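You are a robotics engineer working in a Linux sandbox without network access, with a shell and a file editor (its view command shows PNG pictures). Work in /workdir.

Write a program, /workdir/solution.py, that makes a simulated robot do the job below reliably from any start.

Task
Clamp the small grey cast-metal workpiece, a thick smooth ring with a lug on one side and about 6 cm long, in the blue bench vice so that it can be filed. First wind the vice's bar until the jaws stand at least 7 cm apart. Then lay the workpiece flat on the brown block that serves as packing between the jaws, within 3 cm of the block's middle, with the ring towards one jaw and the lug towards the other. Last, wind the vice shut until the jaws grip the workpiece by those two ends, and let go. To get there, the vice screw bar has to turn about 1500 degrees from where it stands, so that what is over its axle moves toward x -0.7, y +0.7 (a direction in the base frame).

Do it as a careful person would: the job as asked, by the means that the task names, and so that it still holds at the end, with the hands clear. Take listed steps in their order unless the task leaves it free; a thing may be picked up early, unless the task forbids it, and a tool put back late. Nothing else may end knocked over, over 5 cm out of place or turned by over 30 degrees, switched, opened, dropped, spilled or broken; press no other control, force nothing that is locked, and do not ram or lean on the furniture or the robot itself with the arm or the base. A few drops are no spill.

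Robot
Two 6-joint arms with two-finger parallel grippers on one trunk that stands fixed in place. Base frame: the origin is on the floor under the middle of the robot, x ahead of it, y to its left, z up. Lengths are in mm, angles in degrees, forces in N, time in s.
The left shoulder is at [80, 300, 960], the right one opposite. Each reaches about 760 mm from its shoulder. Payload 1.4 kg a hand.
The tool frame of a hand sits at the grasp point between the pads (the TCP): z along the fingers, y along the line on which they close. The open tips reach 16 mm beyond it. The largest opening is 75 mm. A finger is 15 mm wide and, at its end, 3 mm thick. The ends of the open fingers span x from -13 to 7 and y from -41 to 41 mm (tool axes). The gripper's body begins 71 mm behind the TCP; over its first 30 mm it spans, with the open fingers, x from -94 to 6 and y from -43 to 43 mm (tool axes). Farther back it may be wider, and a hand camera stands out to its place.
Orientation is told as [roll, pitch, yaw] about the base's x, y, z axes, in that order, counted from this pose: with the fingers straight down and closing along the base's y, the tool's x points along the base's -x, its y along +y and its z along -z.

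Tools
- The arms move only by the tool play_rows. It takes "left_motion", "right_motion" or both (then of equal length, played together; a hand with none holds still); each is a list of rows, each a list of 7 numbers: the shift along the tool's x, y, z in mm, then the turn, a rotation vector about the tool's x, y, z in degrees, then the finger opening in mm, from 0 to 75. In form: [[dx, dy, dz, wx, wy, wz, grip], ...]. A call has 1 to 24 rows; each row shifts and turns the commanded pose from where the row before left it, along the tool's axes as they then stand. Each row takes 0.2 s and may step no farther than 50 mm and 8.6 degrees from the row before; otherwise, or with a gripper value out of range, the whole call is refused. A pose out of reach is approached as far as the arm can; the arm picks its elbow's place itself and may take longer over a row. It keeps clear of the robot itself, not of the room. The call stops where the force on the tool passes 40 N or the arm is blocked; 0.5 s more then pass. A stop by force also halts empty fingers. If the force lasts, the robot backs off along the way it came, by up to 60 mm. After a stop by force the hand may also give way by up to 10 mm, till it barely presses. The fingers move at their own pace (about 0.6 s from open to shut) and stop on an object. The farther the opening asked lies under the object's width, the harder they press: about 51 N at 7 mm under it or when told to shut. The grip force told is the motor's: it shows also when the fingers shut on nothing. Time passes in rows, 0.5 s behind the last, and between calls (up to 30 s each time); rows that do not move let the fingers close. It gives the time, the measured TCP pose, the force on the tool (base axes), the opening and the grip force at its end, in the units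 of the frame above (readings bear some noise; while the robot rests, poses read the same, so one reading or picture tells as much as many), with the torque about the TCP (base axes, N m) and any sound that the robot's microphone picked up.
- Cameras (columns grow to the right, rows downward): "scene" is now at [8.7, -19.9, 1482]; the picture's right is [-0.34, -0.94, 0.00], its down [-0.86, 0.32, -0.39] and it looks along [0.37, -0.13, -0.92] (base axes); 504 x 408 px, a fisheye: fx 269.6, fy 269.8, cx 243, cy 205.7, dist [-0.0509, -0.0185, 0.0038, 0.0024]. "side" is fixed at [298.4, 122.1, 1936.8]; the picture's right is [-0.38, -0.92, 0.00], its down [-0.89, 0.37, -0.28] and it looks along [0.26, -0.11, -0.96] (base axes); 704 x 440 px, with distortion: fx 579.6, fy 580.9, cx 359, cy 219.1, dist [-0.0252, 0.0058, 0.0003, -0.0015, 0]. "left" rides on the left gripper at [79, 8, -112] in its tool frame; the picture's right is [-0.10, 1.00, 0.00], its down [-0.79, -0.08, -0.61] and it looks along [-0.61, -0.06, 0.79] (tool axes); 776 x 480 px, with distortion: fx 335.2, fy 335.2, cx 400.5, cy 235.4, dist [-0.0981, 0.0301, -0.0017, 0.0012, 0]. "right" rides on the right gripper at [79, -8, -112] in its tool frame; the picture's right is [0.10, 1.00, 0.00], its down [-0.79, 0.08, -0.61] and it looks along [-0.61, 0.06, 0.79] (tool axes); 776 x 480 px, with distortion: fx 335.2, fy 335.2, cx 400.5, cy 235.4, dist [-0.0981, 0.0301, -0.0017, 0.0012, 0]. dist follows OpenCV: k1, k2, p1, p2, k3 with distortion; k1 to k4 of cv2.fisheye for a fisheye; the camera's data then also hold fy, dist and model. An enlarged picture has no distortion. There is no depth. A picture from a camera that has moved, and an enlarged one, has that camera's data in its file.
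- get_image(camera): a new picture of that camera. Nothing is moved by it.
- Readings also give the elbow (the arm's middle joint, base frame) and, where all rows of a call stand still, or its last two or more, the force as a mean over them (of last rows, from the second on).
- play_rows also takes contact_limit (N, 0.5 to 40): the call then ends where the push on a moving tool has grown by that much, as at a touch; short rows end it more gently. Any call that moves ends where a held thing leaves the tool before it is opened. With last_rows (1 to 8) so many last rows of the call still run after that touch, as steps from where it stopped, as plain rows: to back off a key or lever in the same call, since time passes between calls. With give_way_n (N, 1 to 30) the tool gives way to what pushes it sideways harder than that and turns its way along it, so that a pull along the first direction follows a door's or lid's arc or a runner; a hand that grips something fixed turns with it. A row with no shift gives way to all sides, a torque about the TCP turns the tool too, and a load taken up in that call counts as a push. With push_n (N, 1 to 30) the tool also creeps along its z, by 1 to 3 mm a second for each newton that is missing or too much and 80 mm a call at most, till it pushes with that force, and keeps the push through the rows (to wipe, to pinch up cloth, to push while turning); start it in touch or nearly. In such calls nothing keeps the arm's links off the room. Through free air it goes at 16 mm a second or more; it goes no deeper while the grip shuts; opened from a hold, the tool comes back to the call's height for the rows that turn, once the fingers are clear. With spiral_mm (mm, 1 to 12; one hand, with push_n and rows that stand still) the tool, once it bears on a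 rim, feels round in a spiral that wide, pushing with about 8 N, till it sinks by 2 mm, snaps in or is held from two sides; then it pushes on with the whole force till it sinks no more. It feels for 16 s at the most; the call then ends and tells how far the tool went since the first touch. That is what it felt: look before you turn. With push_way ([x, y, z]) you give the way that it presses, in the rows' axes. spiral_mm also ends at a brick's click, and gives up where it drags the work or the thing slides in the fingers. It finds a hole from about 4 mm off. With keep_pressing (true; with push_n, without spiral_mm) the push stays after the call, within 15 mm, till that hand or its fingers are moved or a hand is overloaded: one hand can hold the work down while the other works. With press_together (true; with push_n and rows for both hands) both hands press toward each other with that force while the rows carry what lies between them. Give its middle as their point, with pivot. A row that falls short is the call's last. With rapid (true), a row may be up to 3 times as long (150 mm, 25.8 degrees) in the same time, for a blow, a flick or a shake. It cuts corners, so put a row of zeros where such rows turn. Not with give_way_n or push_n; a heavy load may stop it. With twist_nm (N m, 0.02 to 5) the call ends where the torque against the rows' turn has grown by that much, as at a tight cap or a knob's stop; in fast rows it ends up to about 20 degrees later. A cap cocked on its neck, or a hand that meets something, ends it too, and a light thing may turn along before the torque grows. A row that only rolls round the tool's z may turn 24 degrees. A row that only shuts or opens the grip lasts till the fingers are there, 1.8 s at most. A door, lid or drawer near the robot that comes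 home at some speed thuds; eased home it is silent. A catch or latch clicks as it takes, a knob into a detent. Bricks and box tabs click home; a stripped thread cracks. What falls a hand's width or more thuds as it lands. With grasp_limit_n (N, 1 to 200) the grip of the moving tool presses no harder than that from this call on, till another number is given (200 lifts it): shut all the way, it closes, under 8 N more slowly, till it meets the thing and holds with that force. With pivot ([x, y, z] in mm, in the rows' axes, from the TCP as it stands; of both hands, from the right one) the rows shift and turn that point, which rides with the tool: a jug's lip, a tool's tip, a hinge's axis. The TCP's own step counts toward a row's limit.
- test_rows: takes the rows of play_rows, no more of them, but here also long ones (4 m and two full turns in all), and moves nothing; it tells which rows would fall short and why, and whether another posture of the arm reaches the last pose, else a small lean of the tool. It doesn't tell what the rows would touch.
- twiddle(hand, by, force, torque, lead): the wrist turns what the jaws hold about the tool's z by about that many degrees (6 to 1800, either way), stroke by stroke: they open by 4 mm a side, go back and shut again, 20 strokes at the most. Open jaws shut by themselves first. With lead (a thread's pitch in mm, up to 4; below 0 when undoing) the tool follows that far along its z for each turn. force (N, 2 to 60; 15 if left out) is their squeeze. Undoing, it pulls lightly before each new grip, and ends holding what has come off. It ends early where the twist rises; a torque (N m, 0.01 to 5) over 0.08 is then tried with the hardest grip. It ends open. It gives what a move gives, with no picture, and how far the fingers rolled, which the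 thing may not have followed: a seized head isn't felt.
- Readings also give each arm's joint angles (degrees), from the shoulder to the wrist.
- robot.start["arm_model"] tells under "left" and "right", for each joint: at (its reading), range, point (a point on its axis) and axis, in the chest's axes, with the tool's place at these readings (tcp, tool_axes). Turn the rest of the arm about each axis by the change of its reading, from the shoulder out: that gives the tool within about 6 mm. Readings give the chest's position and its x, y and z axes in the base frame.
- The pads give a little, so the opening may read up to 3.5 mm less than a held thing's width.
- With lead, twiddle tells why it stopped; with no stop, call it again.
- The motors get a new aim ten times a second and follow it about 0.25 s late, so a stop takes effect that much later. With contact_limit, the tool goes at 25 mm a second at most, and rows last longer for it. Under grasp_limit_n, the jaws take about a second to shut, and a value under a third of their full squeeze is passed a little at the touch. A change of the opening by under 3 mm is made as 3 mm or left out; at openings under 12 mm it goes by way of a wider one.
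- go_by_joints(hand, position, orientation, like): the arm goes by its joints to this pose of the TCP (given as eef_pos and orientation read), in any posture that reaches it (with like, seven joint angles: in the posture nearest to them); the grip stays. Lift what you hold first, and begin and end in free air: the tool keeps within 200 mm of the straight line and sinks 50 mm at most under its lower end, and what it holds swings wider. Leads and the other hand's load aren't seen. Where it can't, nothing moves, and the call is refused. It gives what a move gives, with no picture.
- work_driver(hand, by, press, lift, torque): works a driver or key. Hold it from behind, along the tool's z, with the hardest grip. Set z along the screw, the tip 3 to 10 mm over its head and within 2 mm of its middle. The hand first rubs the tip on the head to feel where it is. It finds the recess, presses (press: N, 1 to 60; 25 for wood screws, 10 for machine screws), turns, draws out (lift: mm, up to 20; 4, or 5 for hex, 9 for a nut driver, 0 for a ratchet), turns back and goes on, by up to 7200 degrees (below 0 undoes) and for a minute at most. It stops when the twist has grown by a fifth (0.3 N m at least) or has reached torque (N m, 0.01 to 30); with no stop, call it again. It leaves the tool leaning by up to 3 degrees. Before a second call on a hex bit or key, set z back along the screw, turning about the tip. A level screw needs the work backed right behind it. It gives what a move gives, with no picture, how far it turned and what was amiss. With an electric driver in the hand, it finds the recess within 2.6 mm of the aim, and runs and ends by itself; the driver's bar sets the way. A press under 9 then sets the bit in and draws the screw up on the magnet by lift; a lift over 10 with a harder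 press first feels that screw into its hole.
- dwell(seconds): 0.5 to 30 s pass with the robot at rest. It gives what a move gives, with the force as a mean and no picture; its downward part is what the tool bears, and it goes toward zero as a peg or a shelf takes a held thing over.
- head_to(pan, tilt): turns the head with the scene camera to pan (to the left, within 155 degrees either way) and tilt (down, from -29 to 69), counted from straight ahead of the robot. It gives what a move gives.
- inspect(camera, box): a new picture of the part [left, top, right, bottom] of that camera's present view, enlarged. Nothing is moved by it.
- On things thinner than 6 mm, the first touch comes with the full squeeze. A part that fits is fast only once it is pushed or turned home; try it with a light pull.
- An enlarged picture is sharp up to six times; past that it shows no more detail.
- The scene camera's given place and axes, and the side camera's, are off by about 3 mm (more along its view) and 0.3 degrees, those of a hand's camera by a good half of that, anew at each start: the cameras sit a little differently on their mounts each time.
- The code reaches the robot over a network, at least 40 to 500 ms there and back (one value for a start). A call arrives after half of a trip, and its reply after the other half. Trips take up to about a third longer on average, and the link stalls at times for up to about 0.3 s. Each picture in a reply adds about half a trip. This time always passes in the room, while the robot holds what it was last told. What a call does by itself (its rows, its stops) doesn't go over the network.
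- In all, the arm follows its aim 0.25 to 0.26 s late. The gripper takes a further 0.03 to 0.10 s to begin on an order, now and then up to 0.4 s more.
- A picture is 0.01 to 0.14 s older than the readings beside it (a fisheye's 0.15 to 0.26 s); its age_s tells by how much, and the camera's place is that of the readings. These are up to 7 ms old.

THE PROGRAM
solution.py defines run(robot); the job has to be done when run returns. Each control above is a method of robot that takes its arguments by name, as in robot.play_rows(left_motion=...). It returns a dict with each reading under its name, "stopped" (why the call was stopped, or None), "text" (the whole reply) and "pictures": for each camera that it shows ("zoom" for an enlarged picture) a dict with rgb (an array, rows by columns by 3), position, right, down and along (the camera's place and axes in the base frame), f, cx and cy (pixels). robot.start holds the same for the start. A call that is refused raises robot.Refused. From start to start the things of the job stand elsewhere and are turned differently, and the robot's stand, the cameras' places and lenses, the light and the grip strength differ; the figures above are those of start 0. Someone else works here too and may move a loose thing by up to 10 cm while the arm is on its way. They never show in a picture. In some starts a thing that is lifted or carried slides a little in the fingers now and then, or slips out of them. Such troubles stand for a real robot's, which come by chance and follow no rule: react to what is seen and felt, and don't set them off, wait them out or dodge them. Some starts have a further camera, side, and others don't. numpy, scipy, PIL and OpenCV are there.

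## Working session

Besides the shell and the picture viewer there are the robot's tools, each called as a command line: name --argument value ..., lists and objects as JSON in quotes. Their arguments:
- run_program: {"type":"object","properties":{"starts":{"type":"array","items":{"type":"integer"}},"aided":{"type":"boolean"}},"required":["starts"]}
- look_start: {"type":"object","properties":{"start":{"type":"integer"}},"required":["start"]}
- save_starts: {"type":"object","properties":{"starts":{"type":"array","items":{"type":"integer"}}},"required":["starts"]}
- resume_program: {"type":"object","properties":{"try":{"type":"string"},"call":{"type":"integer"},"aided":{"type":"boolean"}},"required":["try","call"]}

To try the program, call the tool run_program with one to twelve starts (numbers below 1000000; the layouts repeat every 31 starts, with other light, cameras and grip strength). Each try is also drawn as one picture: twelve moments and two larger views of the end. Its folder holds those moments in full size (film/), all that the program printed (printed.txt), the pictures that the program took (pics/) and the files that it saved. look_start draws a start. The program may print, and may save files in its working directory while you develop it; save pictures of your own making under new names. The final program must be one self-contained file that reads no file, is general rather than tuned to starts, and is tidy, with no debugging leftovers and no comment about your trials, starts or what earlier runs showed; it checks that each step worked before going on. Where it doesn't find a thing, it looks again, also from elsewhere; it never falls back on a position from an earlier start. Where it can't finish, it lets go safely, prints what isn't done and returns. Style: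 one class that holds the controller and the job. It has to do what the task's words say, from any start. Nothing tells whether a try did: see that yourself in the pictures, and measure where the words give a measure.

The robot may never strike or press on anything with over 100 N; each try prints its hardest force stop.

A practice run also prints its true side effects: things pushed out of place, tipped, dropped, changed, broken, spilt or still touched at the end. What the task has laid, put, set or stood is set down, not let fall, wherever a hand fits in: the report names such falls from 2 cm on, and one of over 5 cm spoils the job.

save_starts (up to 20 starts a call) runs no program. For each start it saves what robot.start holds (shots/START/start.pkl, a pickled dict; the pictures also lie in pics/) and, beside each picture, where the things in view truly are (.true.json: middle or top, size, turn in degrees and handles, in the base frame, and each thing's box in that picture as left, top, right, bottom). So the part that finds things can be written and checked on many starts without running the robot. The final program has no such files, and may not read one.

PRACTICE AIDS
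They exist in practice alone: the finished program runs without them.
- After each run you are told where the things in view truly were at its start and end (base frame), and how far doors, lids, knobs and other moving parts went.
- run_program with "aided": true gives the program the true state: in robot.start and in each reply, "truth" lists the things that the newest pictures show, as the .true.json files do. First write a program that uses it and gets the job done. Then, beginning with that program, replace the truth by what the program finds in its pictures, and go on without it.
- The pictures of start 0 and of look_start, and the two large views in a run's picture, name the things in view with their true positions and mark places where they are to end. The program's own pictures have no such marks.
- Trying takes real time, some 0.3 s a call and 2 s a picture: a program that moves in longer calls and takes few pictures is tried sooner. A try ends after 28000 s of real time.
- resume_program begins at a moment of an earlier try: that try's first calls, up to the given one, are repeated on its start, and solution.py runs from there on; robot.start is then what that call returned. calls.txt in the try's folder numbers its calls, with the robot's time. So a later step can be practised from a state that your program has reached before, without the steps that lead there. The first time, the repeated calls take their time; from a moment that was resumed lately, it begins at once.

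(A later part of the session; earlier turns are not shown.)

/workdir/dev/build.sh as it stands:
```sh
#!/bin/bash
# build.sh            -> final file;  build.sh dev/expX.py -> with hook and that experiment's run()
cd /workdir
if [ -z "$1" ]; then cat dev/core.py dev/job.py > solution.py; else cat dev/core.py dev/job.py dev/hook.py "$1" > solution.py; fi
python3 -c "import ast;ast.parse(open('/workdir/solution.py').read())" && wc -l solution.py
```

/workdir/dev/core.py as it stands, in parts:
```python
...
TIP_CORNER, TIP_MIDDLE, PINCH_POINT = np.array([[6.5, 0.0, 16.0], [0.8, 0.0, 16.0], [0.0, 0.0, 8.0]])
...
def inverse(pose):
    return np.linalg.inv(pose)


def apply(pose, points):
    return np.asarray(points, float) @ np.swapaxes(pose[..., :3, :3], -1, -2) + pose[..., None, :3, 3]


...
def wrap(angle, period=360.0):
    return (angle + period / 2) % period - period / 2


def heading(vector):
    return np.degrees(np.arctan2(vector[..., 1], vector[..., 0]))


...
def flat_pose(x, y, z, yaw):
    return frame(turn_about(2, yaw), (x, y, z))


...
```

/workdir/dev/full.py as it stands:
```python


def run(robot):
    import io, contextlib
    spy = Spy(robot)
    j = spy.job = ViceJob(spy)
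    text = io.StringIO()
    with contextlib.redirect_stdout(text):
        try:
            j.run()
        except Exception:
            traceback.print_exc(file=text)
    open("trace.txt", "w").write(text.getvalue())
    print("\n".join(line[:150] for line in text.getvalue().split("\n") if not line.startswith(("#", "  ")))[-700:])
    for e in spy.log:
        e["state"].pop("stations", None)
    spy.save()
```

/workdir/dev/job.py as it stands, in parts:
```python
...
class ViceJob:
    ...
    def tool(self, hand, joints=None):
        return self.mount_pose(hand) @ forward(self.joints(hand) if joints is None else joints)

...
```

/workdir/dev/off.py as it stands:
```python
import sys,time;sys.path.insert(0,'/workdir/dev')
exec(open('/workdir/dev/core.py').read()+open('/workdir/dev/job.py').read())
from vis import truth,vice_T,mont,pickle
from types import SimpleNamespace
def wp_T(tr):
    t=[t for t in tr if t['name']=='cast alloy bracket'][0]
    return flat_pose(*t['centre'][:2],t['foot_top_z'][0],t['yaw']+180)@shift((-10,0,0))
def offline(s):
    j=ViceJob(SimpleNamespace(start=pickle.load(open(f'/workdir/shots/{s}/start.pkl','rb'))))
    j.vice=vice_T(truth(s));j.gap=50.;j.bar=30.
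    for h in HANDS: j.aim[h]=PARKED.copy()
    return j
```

```bash
cd /workdir
for s in 0 6; do grep -v "push_bar\|sight_vice" runs/014_start$s/trace.txt | sed -n '6,200p' | cut -c1-190; echo; done; grep push_bar runs/014_start0/trace.txt | tail -18 | cut -c1-150
```

```text
#42 t=68 measure_vice: 76.5, 82.5, [4492.1, 74.9]
#43 t=68 find_workpiece: [168.2, 100.6, 0. , -86.3, 0. ], true, [162.6, 105.4, -3.9, -86. , 18. ]
#44 t=68 plan_move: 51, l [168.2 100.6 0. ] az-66 t51 l4 w0, l [ 90. 190. 0.] az-110 t51 l4 w0, 230.0
   hand fit: found 0.83 cam miss [1.3 6.4 7.1 0.9 1.1 1.2] tcp miss [ 5.  -7.1  4. ] sigma [1.7 1.3 1.  0.3 0.4 0.2]
   track: ring 1.00 lug 0.88 [-0.   0.  -0.9  0.   0.   0. ]
#46 t=74 sight_workpiece: [168.3, 100.5, -0.7, -86.3, 0. ], true, [162.6, 105.4, -3.9, -86. , 18. ], [-0.5, 0.1, -0.7, 0.6, -2.2, -0. , 6.3, -1.1, 2.8]
#49 t=79 approach: [-1.2, 0.1, -0.4, 0.5, 0.2, -0.1], push, [ 0.7, -2.2, -1.5], true, [162.6, 105.4, -3.9, -86. , 18. ]
#51 t=82 pick_up: 33.2, [167. , 102.5, 32.3, -86.1, 1.1], true, [158.9, 104.6, 27.1, -85. , 20. ]
   hand fit: found 0.89 cam miss [-1.6 -2.6  2.9  0.  -0.2  0.3] tcp miss [-3.2 -1.6 -3. ] sigma [2.6 4.5 1.  0.7 0.4 0.3]
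   track: ring 0.97 lug 0.87 [-1.1  1.3 -0.9 16.  -5.6  0. ]
#53 t=85 sight_load: [ 87.9, 189.3, 38.5, -130.8, 17.1], true, [ 82.6, 191.5, 37.1, -129. , 19. ]
#55 t=87 approach: [-0.1, 0.6, 1.4, -0.2, 0.1, -0.1], push, [0.2, 1.2, 2.5], true, [ 86.1, 195. , 52.1, -129. , 19. ]
#59 t=91 approach: [-0.2, 0.1, -1.1, 0. , 0.2, 0. ], push, [-0.1, -0.6, -0.9], true, [ 86. , 195.1, 9.1, -128. , 20. ]
#61 t=95 put_down: [ 89.8, 190.1, 0. , -130. , 0. ], true, [ 87.6, 192.1, -3.9, -130. , 18. ]
   hand fit: found 0.91 cam miss [ 2.3  5.5 -0.5  0.6 -0.2  0.2] tcp miss [ 1.1 -0.8  4. ] sigma [2.4 2.3 1.  0.3 0.4 0.3]
   track: ring 1.00 lug 0.91 [ 3.5 -1.4 -0.2  0.1 -0.  -0.1]
#62 t=95 sight_workpiece: [ 92.8, 188.9, -0.1, -130.1, 0. ], true, [ 87.6, 192.1, -3.9, -130. , 18. ], [-0.7, -0.1, -0.6, 0.6, -2.7, 0.2, 5.7, -2.2, 2.9]
#64 t=98 find_workpiece: [ 92.7, 187.9, 0. , -130.4, 0. ], true, [ 87.6, 192.1, -3.9, -130. , 18. ]
#65 t=98 plan_move: 34, l [ 92.7 187.9 0. ] az10 t51 l4 w0, l [-28.2 18. 92. ] az-40 t51 l9 w30, 180.0
   hand fit: found 0.92 cam miss [ 0.   5.5  0.8  1.  -0.4  1. ] tcp miss [ 2.2 -2.1  2.7] sigma [1.2 1.2 1.2 0.3 0.4 0.5]
   track: ring 1.00 lug 0.96 [-0.4  0.6  2.4  0.1  0.1 -0.9]
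#67 t=105 sight_workpiece: [ 91.7, 188.3, 1.5, -131.2, 0. ], true, [ 87.6, 192.1, -3.9, -130. , 18. ], [-0.5, -0.2, -0.7, 1. , -1.9, 0.5, 6.9, -3.2, 4.4]
#70 t=110 approach: [ 0. , -0.6, 0.5, 0.1, -0.2, 0.2], push, [ 1.3, -0.4, -2.1], true, [ 87.6, 192.1, -3.9, -130. , 18. ]
#72 t=113 pick_up: 32.9, [ 90.4, 189.5, 36.5, -131.6, 1.4], true, [ 87.3, 193.9, 32.1, -133. , 19. ]
   hand fit: found 0.85 cam miss [-3.4 -1.9 -2.3 -0.3  0.1  0.1] tcp miss [-4.1 -0.6 -1.4] sigma [0.6 0.8 0.6 0.3 0.2 0.2]
   track: ring 0.77 lug 0.87 [-1.4 -3.9  2.1 -0.1 -0.7 -0.2]
#74 t=117 sight_load: [ -34.3, 47.9, 144. , -179.9, 0.6], true, [-36. , 54.1, 139.1, 179. , 19. ]
#78 t=121 approach: [-0.4, 0.5, -4.8, 0.6, 0.3, -0.1], push, [-0.5, 0.8, 1.5], true, [-29.6, 50.5, 127.1, 179. , 20. ]
#81 t=124 approach: [ 0.6, -0.4, -0.7, 0. , -0. , 0.2], push, [ 1. , -0.8, -0.2], true, [-26. , 25.8, 91.1, 179. , 19. ]
#83 t=129 put_down: [ -27.6, 17.6, 92. , -179.8, 0. ], true, [-26.7, 26.5, 88.1, 179. , 18. ]
   hand fit: found 0.85 cam miss [ 0.1 -2.3  1.  -0.2  0.5  0.1] tcp miss [ 1.5  0.5 -1.7] sigma [0.6 0.7 0.5 0.2 0.2 0.2]
   track: ring 0.90 lug 0.70 [ 3.5  4.7  1.2 -0.   0.  10.9]
#84 t=129 sight_workpiece: [ -24.3, 22.1, 93.1, -169. , 0. ], true, [-26.7, 26.5, 88.1, 179. , 18. ], [-0.6, 0.1, -0.7, 0.7, -2.3, 0.4, 4.7, -4.3, 2.9]
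#86 t=132 find_workpiece: [-21.6, 21.2, 92. , 178.8, 0. ], true, [-26.7, 26.5, 88.1, 179. , 18. ]
#87 t=132 plan_move: 30, r [-21.6 21.2 92. ] az-1 t57 l4 w70, r [-28.2 0. 92. ] az0 t57 l9 w70, 180.0
   hand fit: found 0.85 cam miss [ 2.9 -1.   2.6  0.4 -1.8 -0.8] tcp miss [ 3.  -0.5 -1.6] sigma [2.4 0.7 0.8 0.2 0.7 0.4]
   track: ring 0.86 lug 0.05 [-0.3 -0.2  0.7  0.  -0.   0.1]
#89 t=139 sight_workpiece: [-21.9, 21. , 92.6, 178.9, 0. ], true, [-26.7, 26.5, 88.1, 179. , 18. ], [-0.4, 0.1, -0.2, 0.5, 0.4, 0. , 4.7, 2.1, 4.9]
#92 t=144 approach: [-0.4, -0.4, -0.8, -0.3, -0.2, 0. ], push, [ 1.3, -0.1, -1.1], true, [-26.7, 26.5, 88.1, 179. , 18. ]
#94 t=148 pick_up: 32.9, [-22.2, 89.7, 126.3, 179.3, 1.6], true, [ -27.5, 96.7, 120.1, -180. , 20. ]
   hand fit: found 0.94 cam miss [  1.    8.  -21.    1.8   0.4  -0.1] tcp miss [-19.2   1.2   2.3] sigma [0.7 1.3 2.3 0.4 0.4 0.3]
   track: ring 0.76 lug 0.70 [-1.2  2.2  2.9 -0.  -0.2  0. ]
#96 t=148 sight_load: [-35.2, 73. , 131.2, 179.1, 2. ], true, [ -33.1, 81.3, 126.1, -179. , 19. ]
#98 t=151 approach: [ 0.3, -1.3, 2.6, -0.2, -0.2, -0.1], push, [ 1. , 0. , -0.9], true, [ -25.4, 66.6, 135.1, -178. , 19. ]
#102 t=156 approach: [ 1.7, 0.2, -4.7, 0.1, -0.2, 0.1], push, [ 0.3, -0. , 0.3], true, [ -24.6, 7.9, 88.1, -178. , 18. ]
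#104 t=160 put_down: [ -26.5, 0.2, 92. , -179.9, 0. ], true, [ -23.9, 7.2, 88.1, -178. , 18. ]
   hand fit: found 0.75 cam miss [ 9.3  3.2 -0.2  0.9 -4.5 -2.1] tcp miss [-0.3  1.2  1.4] sigma [3.5 0.7 0.7 0.2 1.1 0.4]
   track: ring 0.85 lug 0.00 [ 0.4 -5.1  1.4 -0.  -0.  12. ]
#105 t=160 sight_workpiece: [ -26.1, -4.5, 93. , -167.9, 0. ], true, [ -23.9, 7.2, 88.1, -178. , 18. ], [ 0.2, 0.4, -0.9, 1.1, 2.1, 1.1, 2.7, -7.1, 6.4]
#107 t=163 find_workpiece: [ -19.6, 1.7, 92. , -178.5, 0. ], true, [ -23.9, 7.2, 88.1, -178. , 18. ]
   hand fit: found 0.95 cam miss [ 0.2  1.   5.9 -1.2 -0.1 -2.1] tcp miss [-1.4  6.2 -1.6] sigma [4.8 4.6 1.9 1.2 1.  1.2]
   hand fit: found 0.95 cam miss [ 3.7  0.8  5.7 -0.1 -0.3 -1.4] tcp miss [ 1.2  5.7 -4.6] sigma [5.2 5.1 1.8 1.4 1.1 1.1]
#113 t=174 approach: [ 0.5, -1.2, 1. , -0.1, 0. , -0. ], push, [ 2.7, 0.3, -0.5], true, [ -23.9, 7.2, 88.1, -178. , 18. ]
#150 t=238 measure_vice: 60.2, 24.0, [3533.5, 58.9]
   hand fit: found 0.90 cam miss [ 0.7 -2.4 -0.3 -0.3 -0.  -1.1] tcp miss [ 0.5 -1.2 -2.2] sigma [7.4 6.2 2.6 1.7 1.5 1.7]
   hand fit: found 0.61 cam miss [-5.   0.3  2.4  0.2  1.1  0.3] tcp miss [2.2 2.  2.4] sigma [1.7 1.9 1.4 0.5 0.4 0.3]
#156 t=246 approach: [ 0.2, 1.4, -2. , 0.3, 0.4, 0.2], push, [ 3.2, -0.4, -0. ], true, [ -23.9, 6.9, 88.1, -180. , 18. ]
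#168 t=264 measure_vice: 59.9, 22.5, [3533.3, 58.9]
The workpiece is clamped in the vice.

#41 t=67 measure_vice: 77.1, 81.0, [4491.3, 74.9]
#42 t=67 find_workpiece: [ 34.3, 180.8, 0. , -91.5, 0. ], true, [ 30.9, 180.3, -1.1, -91.8, 18. ]
#43 t=67 plan_move: 69, l [ 34.3 180.8 0. ] az-62 t57 l4 w0, l [ 66. 174. 0.] az0 t57 l4 w0, 330.0
   hand fit: found 0.71 cam miss [ 1.3 11.3 -5.5  1.4  1.  -3.2] tcp miss [4.  6.9 8.4] sigma [2.9 3.6 1.2 0.6 0.5 0.4]
   track: ring 0.96 lug 0.96 [ 0.7  0.5 -1.6 -0.1  0.  -1.5]
#45 t=73 sight_workpiece: [ 35. , 181.2, -1. , -92.9, 0. ], true, [ 30.9, 180.3, -1.1, -91.8, 18. ], [-0.3, 0.7, -0.6, -0.1, 0.5, -0.8, 2. , 11.9, 2.6]
#50 t=80 approach: [ 1.1, -0.6, 0.7, -0.1, -0.3, -0.1], push, [ 0.7, -0.6, -0.9], true, [ 30.9, 180.3, -1.1, -91.8, 18. ]
#52 t=83 pick_up: 32.7, [ 32. , 183.6, 31.5, -92.8, 2. ], true, [ 27.9, 181.2, 30.9, -91.8, 19. ]
   hand fit: found 0.79 cam miss [-3.3  2.7 -1.4  0.4 -0.1  0.6] tcp miss [-1.3 -4.3  1.2] sigma [1.4 2.2 1.1 0.4 0.5 0.7]
   track: ring 0.87 lug 1.00 [-2.5 -5.6  1.4  0.  -0.6  0. ]
#54 t=86 sight_load: [ 58. , 166.5, 50.4, -30.5, 0.7], true, [ 58.8, 171.1, 48.9, -27.8, 20. ]
#56 t=89 approach: [-0. , 0.5, -3.1, 0. , -0. , 0.3], push, [ 2.4, -0.5, -1.5], true, [ 64.7, 177.9, 35.9, -26.8, 20. ]
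#60 t=93 approach: [ 4.1, -1.8, 0.8, -0.6, -1. , -0.1], push, [ 0.6, -0.1, -0.7], true, [ 68.7, 176.1, -1.1, -27.8, 21. ]
#62 t=98 put_down: [ 70.3, 172.1, 0. , -30.1, 0. ], true, [ 68.7, 175.1, -1.1, -27.8, 18. ]
   hand fit: found 0.82 cam miss [-0.4 -0.6 -1.9  0.3  0.4  0.5] tcp miss [-1.4  0.1 -1.6] sigma [1.8 2.  0.8 0.4 0.5 0.6]
   track: ring 0.99 lug 0.74 [ 0.5  4.4 -0.3  0.   0.   0.8]
#63 t=98 sight_workpiece: [ 70.9, 176.1, -0.3, -29.3, 0. ], true, [ 68.7, 175.1, -1.1, -27.8, 18. ], [-0.4, 0.7, -0.5, 0.3, 0.2, -0.8, 0.5, 8.9, 2.7]
#65 t=101 find_workpiece: [ 72.3, 175.2, -0. , -27.8, 0. ], true, [ 68.7, 175.1, -1.1, -27.8, 18. ]
#66 t=101 plan_move: 52, l [ 72.3 175.2 -0. ] az-38 t57 l4 w0, l [ 60. 144. 0.] az-10 t57 l4 w0, 0.0
   hand fit: found 0.72 cam miss [ 0.7 -1.8 -0.8 -0.8  0.3 -0.3] tcp miss [-0.1  2.4  0.1] sigma [1.3 1.9 0.8 0.3 0.2 0.3]
   track: ring 0.98 lug 0.66 [-0.3 -0.1 -0.6 -0.1 -0.   0.1]
#68 t=106 sight_workpiece: [ 72.1, 175.1, -0.4, -27.7, 0. ], true, [ 68.7, 175.1, -1.1, -27.8, 18. ], [-0.3, 0.6, -0.4, -0.3, 0.3, -1. , -0.7, 9.2, 2.4]
#74 t=114 approach: [ 0.1, 0.6, -2.4, 0.1, -0. , 0.3], push, [-2. , 0.6, 0.7], true, [ 68.7, 175.1, -1.1, -27.8, 18. ]
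#76 t=117 pick_up: 32.7, [ 69.8, 174.9, 31.3, -28.2, 1.9], true, [ 67.7, 175.1, 28.9, -27.8, 20. ]
   hand fit: found 0.86 cam miss [ 0.  -1.6 -0.2  0.2 -0.2 -0. ] tcp miss [ 0.1 -0.3 -2. ] sigma [1.5 1.8 0.7 0.4 0.5 0.5]
   track: ring 0.90 lug 0.74 [-0.9 -1.8 -0.6  2.5 13.4 -0.1]
#78 t=119 sight_load: [ 56.8, 141.1, 49.5, -0.3, 14. ], true, [ 55.7, 142.5, 49.9, -0.8, 19. ]
#82 t=124 approach: [-0.1, 1.3, -2. , 0.1, 0.3, 0.1], push, [-2. , 0.8, 2.4], true, [ 54.7, 144.4, 47.9, 0.2, 18. ]
#86 t=128 approach: [-1.5, 0. , -1.8, 0.1, 0.2, 0.1], push, [ 2.3, -0.5, -1.6], true, [ 54.7, 144.4, 9.9, 0.2, 19. ]
#88 t=133 put_down: [ 58.5, 144.1, 0. , 0.1, 0. ], true, [ 55.7, 142.4, -1.1, 0.2, 18. ]
   hand fit: found 0.85 cam miss [-1.5 -2.4 -2.  -0.3  0.5 -0.5] tcp miss [-2.   0.8 -1.7] sigma [1.5 1.6 0.9 0.3 0.4 0.5]
   track: ring 1.00 lug 0.20 [-0.1 -2.  -1.7 -0.2  0.  10.1]
#89 t=133 sight_workpiece: [ 58.6, 142.3, -1.2, 10.2, 0. ], true, [ 55.7, 142.4, -1.1, 0.2, 18. ], [-0.3, 0.7, -0.3, -0.4, 0.2, -1.1, -1.6, 9.1, 1.6]
#91 t=136 find_workpiece: [ 58.8, 142. , -0. , 0.6, 0. ], true, [ 55.7, 142.4, -1.1, 0.2, 18. ]
#92 t=136 plan_move: 37, r [ 58.8 142. -0. ] az1 t63 l9 w0, r [-48.6 0. 92. ] az0 t51 l9 w0, 0.0
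   hand fit: found 0.81 cam miss [-7.1 -3.9 -1.5  0.2  1.   0.7] tcp miss [ 0.1 -5.9 -4.2] sigma [1.1 1.3 1.  0.3 0.3 0.7]
   track: ring 1.00 lug 0.10 [ 0.1  0.8 -2.  -0.2 -0.1 11.8]
#94 t=142 sight_workpiece: [ 59.3, 142.9, -1. , 12.3, 0. ], true, [ 55.7, 142.4, -1.1, 0.2, 18. ], [-0.6, -0.1, 0.5, -0.7, -1.8, -0.2, -2.5, -4.4, -1.7]
#98 t=148 approach: [ 0.4, -0.2, -1. , -0.2, 0.1, -0. ], push, [ 1.2, 0.1, -1.2], true, [ 55.7, 142.4, -1.1, 0.2, 18. ]
#100 t=152 pick_up: 32.7, [ 55.3, 141.4, 31. , 12.4, 1.6], true, [ 52.7, 142.5, 28.9, -0.8, 20. ]
   hand fit: found 0.83 cam miss [ 3.5  2.6 -1.7  0.2 -0.2  1.3] tcp miss [-1.2  1.7  1.8] sigma [1.5 0.6 0.4 0.2 0.5 0.3]
   track: ring 0.52 lug 0.55 [-2.7 -9.9  1.   0.3  1.  -0.1]
#102 t=156 sight_load: [-51.2, 4.8, 144.8, 0.3, 12.7], true, [-53.5, 6.2, 136.9, -12.8, 31. ]
#104 t=158 approach: [-0.3, 0.7, -0. , 0.3, -0.1, 0. ], push, [-0.4, -0.2, 1.1], true, [-52.4, 3.3, 132.9, -13.8, 31. ]
#108 t=163 approach: [-0.3, 0.3, -0.5, 0.2, -0.1, 0. ], push, [ 0. , -0.2, 1. ], true, [-52.4, 1.3, 91.9, -13.8, 31. ]
#110 t=167 put_down: [-48.9, 0.3, 92. , 0.1, 0. ], true, [-52.5, 1.2, 90.9, -12.8, 18. ]
   hand fit: found 0.85 cam miss [-0.5 -1.2  0.9 -0.3 -0.5 -0.3] tcp miss [ 0.3 -1.3 -0.4] sigma [1.5 0.7 0.5 0.2 0.4 0.3]
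   track: ring 0.70 lug 0.47 [ -0.1   1.7  -0.8   0.   -0.  -12.5]
#111 t=167 sight_workpiece: [-49. , 2.1, 91.2, -12.4, 0. ], true, [-52.5, 1.2, 90.9, -12.8, 18. ], [-0.9, -0.4, 0.6, -0.7, -2.3, 0.6, -3.3, -2.1, -1.8]
#113 t=169 find_workpiece: [-51.5, 0.5, 92. , -13.7, 0. ], true, [-52.5, 1.2, 90.9, -12.8, 18. ]
#114 t=169 plan_move: 26, r [-51.5 0.5 92. ] az-4 t38 l9 w0, r [-48.6 0. 92. ] az10 t38 l9 w0, 0.0
   hand fit: found 0.82 cam miss [ 1.1  2.5 -0.9 -0.  -0.4  0.4] tcp miss [-0.3 -0.3  2.6] sigma [0.9 0.7 0.4 0.2 0.2 0.2]
   track: ring 0.71 lug 0.76 [-0.   0.6 -0.2  0.   0.  -0.7]
#116 t=175 sight_workpiece: [-51.5, 1.1, 91.8, -14.4, 0. ], true, [-52.5, 1.2, 90.9, -12.8, 18. ], [-0.9, -0.6, 0.7, -0.7, -2.2, 1.1, -2.9, -1.8, -0.3]
#119 t=180 approach: [ 1.2, 0.1, 0.2, -0.2, -0.1, 0.2], push, [ 1.4, 0.3, -2.1], true, [-52.5, 1.2, 90.9, -12.8, 18. ]
#121 t=184 pick_up: 32.7, [-54.4, -0.1, 140.8, -14.4, 0.1], true, [-55.4, 2.3, 140.9, -13.8, 18. ]
   hand fit: found 0.94 cam miss [ 0.5 -0.3 -0.   0.5  0.1 -0. ] tcp miss [-0.   0.7 -1.7] sigma [1.  0.8 0.5 0.3 0.3 0.2]
   track: ring 0.92 lug 0.77 [-0.6  1.5  2.8 -0.2  0.4  0.1]
#123 t=185 sight_load: [-52.2, -0.3, 129.2, -0.3, 1.9], true, [-51.7, 0.9, 127.9, 0.2, 21. ]
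#124 t=187 approach: [ 0.5, 0.9, 1.9, 0.1, -0.1, 0.3], push, [-0.4, 0.1, 1.4], true, [-48.7, 2.8, 135.9, 1.2, 18. ]
#127 t=190 approach: [ 0.4, 0.8, 0.6, 0.2, -0. , 0. ], push, [-0.2, -0.2, 1.3], true, [-48.7, 1.8, 92.9, 1.2, 18. ]
#129 t=194 put_down: [-48.2, 0.8, 92. , 0. , 0. ], true, [-48.7, 1.8, 90.9, 1.2, 18. ]
   hand fit: found 0.77 cam miss [-1.2  1.   0.4 -0.  -0.2  0. ] tcp miss [ 1.  -1.5  1.1] sigma [0.8 0.7 0.5 0.2 0.2 0.2]
   track: ring 0.84 lug 0.79 [-0.3  1.4  0.5 -0.   0.  -0.2]
#130 t=194 sight_workpiece: [-48.6, 2.2, 92.5, -0.2, 0. ], true, [-48.7, 1.8, 90.9, 1.2, 18. ], [-0.7, -0.4, 0.6, -0.5, -2. , 1.3, -2.1, -3.2, 0.2]
   hand fit: found 0.82 cam miss [ 2.8 -5.9  3.5 -2.  -1.   1.7] tcp miss [ 1.5  0.2 -1.8] sigma [1.3 2.8 1.5 0.8 0.4 0.3]
   hand fit: found 0.71 cam miss [-6.5 -1.4  0.4  0.3  1.2  1.8] tcp miss [ 1.8  1.4 -5.9] sigma [1.6 2.4 1.5 0.7 0.4 0.4]
#137 t=205 approach: [-0.5, -1.4, 3.1, -0.5, -0.1, -0.3], push, [ 0.5, 0.1, -0. ], true, [-48.7, 1.8, 90.9, 1.2, 18. ]
#160 t=244 measure_vice: 60.7, 22.5, [3533.3, 58.9]
   hand fit: found 0.76 cam miss [ 0.8 -4.7 -2.  -1.7 -0.4  0.3] tcp miss [-1.5  3.9  0.1] sigma [1.3 2.9 1.5 0.8 0.3 0.3]
   hand fit: found 0.98 cam miss [-5.3  0.6  1.2  0.2  1.5  0.2] tcp miss [ 0.4 -1.1 -2.3] sigma [4.  4.3 3.7 1.5 0.9 1.2]
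#166 t=252 approach: [ 0. , 0.2, -1.2, 0. , 0. , 0.2], push, [ 1.9, -0.6, -0.7], true, [-42.7, 2. , 90.9, 0.2, 18. ]
#177 t=270 measure_vice: 60.6, 22.5, [3532.2, 58.9]
The workpiece is clamped in the vice.

#138 t=215 push_bar: by -40 ff -0.42 felt -0.59 finger -1048 bar -886 gap 60.3 R 53 x -6.1, [3533.5, 58.9], [ 7.2, -10.9, 3.6]
#139 t=217 push_bar: by -40 ff -0.42 felt -0.59 finger -1048 bar -886 gap 60.3 R 52 x -6.1, [3533.5, 58.9], [ 7.4, -11. , 3.9]
#140 t=219 push_bar: by -40 ff -0.42 felt -0.59 finger -1048 bar -886 gap 60.3 R 52 x -6.1, [3533.5, 58.9], [ 7.6, -11.2, 3.5]
#141 t=222 push_bar: by -40 ff -0.42 felt -0.59 finger -1048 bar -886 gap 60.3 R 52 x -5.7, [3533.5, 58.9], [ 7.1, -10.9, 3.7]
#142 t=224 push_bar: by -40 ff -0.42 felt -0.59 finger -1048 bar -886 gap 60.3 R 52 x -6.4, [3533.5, 58.9], [ 8.1, -11.3, 3.6]
#143 t=226 push_bar: by -40 ff -0.42 felt -0.58 finger -1048 bar -886 gap 60.3 R 52 x -6.3, [3533.5, 58.9], [ 7.9, -10.9, 3.8]
#144 t=228 push_bar: by -40 ff -0.42 felt -0.60 finger -1048 bar -886 gap 60.3 R 52 x -6.1, [3533.5, 58.9], [ 7.8, -11.4, 3.4]
#145 t=230 push_bar: by -40 ff -0.42 felt -0.60 finger -1048 bar -886 gap 60.3 R 52 x -6.0, [3533.5, 58.9], [ 8.2, -11.3, 3.6]
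#146 t=231 push_bar: by 0 ff 0.00 felt -0.06 finger -1039 bar -886 gap 60.3 R 56 x -3.5, [3533.5, 58.9], [ 2.6, -1.1, 0.5]
#147 t=233 push_bar: by 32 ff 0.00 felt 0.02 finger -1012 bar -886 gap 60.3 R 64 x -0.1, [3533.5, 58.9], [ 2.5, -0. , -0.4]
#158 t=249 push_bar: by -73 ff -0.00 felt -0.01 finger -134 bar 24 gap 60.2 R 60 x -0.3, [3533.5, 58.9], [ 2.3, -0.2, -0.5]
#159 t=250 push_bar: by -40 ff -0.01 felt -0.20 finger -143 bar 20 gap 60.1 R 58 x -1.1, [3533.4, 58.9], [ 4.5, 3. , -1.8]
#160 t=251 push_bar: by -40 ff -0.10 felt -0.32 finger -144 bar 19 gap 60.1 R 57 x -1.0, [3533.4, 58.9], [ 5.1, 5. , -2.5]
#161 t=253 push_bar: by -40 ff -0.21 felt -0.45 finger -145 bar 18 gap 60.1 R 57 x -1.1, [3533.4, 58.9], [ 5.9, 7.2, -3.6]
#162 t=254 push_bar: by -40 ff -0.33 felt -0.53 finger -146 bar 17 gap 60.1 R 55 x -0.5, [3533.4, 58.9], [ 6.8, 8.7, -4.2]
#163 t=256 push_bar: by -40 ff -0.42 felt -0.61 finger -147 bar 16 gap 60.1 R 55 x -0.5, [3533.3, 58.9], [ 7.8, 10.1, -4.8]
#164 t=258 push_bar: by 0 ff 0.00 felt -0.10 finger -140 bar 16 gap 60.1 R 60 x -0.8, [3533.3, 58.9], [ 1.5, 1.3, -1.1]
#165 t=259 push_bar: by 33 ff 0.00 felt 0.01 finger -115 bar 16 gap 60.1 R 65 x -2.1, [3533.3, 58.9], [-0.6, 0.3, 0.4]
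```

```bash
cd /workdir && export OMP_NUM_THREADS=1 && cat > dev/t_blk.py <<'E'
"""t_blk.py run : every call at which the block, or the piece, moved (true vice frame)"""
from off import *
np.set_printoptions(precision=1,suppress=True,linewidth=200)
L=pickle.load(open(sys.argv[1]+'/log.pkl','rb'));T={};last=None
for e,nx in zip(L,L[1:]+L[-1:]):
    for t in e['reply'].get('truth') or []: T[t['name']]=t
    if not {'vice screw bar','sanding block'}<=set(T): continue
    b=T['vice screw bar'];a=-np.array(b['axis']);joint=b['now']/60
    V=flat_pose(*(np.array(b['pivot'])+(58+joint)*a)[:2],868,heading(a))
    k=T['sanding block'];p=apply(inverse(V),[k['centre']])[0]+(joint+2,0,0);now=np.r_[p,wrap(k['yaw']-heading(a)+90,180),k['tilt']]
    if last is None or np.abs(now-last).max()>1.4:
        j=offline(0);vars(j).update(nx['state']);j.reading=e['reply'] if e['name']=='play_rows' else j.reading
        h='left' if 'left_motion' in e['kwargs'] else 'right'
        print(e['n'],e['name'],h,'block',now,'tip',apply(j.tool(h),[TIP_CORNER])[0],j.reading[h+'_finger_gap']);last=now
E
cd dev; for s in 0 6 2 13; do python3 t_blk.py ../runs/014_start$s; echo; done; python3 t_over.py ../runs/014_start0 53 74 96 105
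```

```text
1 play_rows left block [25.6  0.  77.   0.   0. ] tip [298.8 300.  868.4] 0.0
21 play_rows right block [24.2  0.  77.   0.   0. ] tip [-107.7   43.    73.1] 0.0
94 play_rows right block [24.8 12.  77.   3.   0. ] tip [-19.3  89.7 129.4] 32.9
123 play_rows right block [24.8 10.6 77.   3.   0. ] tip [-126.4   49.3   59.8] 0.0
131 play_rows right block [24.8 12.  77.   3.   0. ] tip [-121.7   34.5   78.8] 0.0

1 play_rows left block [25.  0. 77.  0.  0.] tip [391.5 300.7 869.8] 0.0
120 play_rows right block [27.  2. 77.  0.  0.] tip [-48.9   3.  100.7] 32.7

1 play_rows left block [24.2  0.  77.   0.   0. ] tip [391.5 300.3 871.7] 0.0
19 play_rows left block [25.6  0.  77.   0.   0. ] tip [-109.7   45.5   80.2] 0.0
20 play_rows left block [24.2  0.  77.   0.   0. ] tip [-107.9   64.1   52.1] 0.0

1 play_rows left block [24.9  0.7 77.   0.   0. ] tip [154.7 540.2 859.8] 0.0
24 play_rows right block [24.9 -0.7 77.   0.   0. ] tip [-112.1  -44.6   17.4] 0.0
28 play_rows right block [24.8  0.7 77.   0.   0. ] tip [-118.3  -54.5   25.5] 0.0
35 play_rows right block [24.8 -0.7 77.   0.   0. ] tip [-128.3   -0.7  -17.3] 0.0
37 play_rows right block [24.8  0.7 77.   0.   0. ] tip [-135.6    6.8   90.5] 0.0
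38 play_rows right block [24.8 -0.7 77.   0.   0. ] tip [-136.    67.1   50.6] 0.0
78 play_rows right block [24.8  0.7 77.   0.   0. ] tip [-123.1   12.4   -7.6] 0.0
82 play_rows right block [24.8 -0.7 77.   0.   0. ] tip [-118.4   25.3   -8.5] 0.0
84 play_rows right block [24.8  0.7 77.   0.   0. ] tip [-117.8   68.6   43.2] 0.0
```

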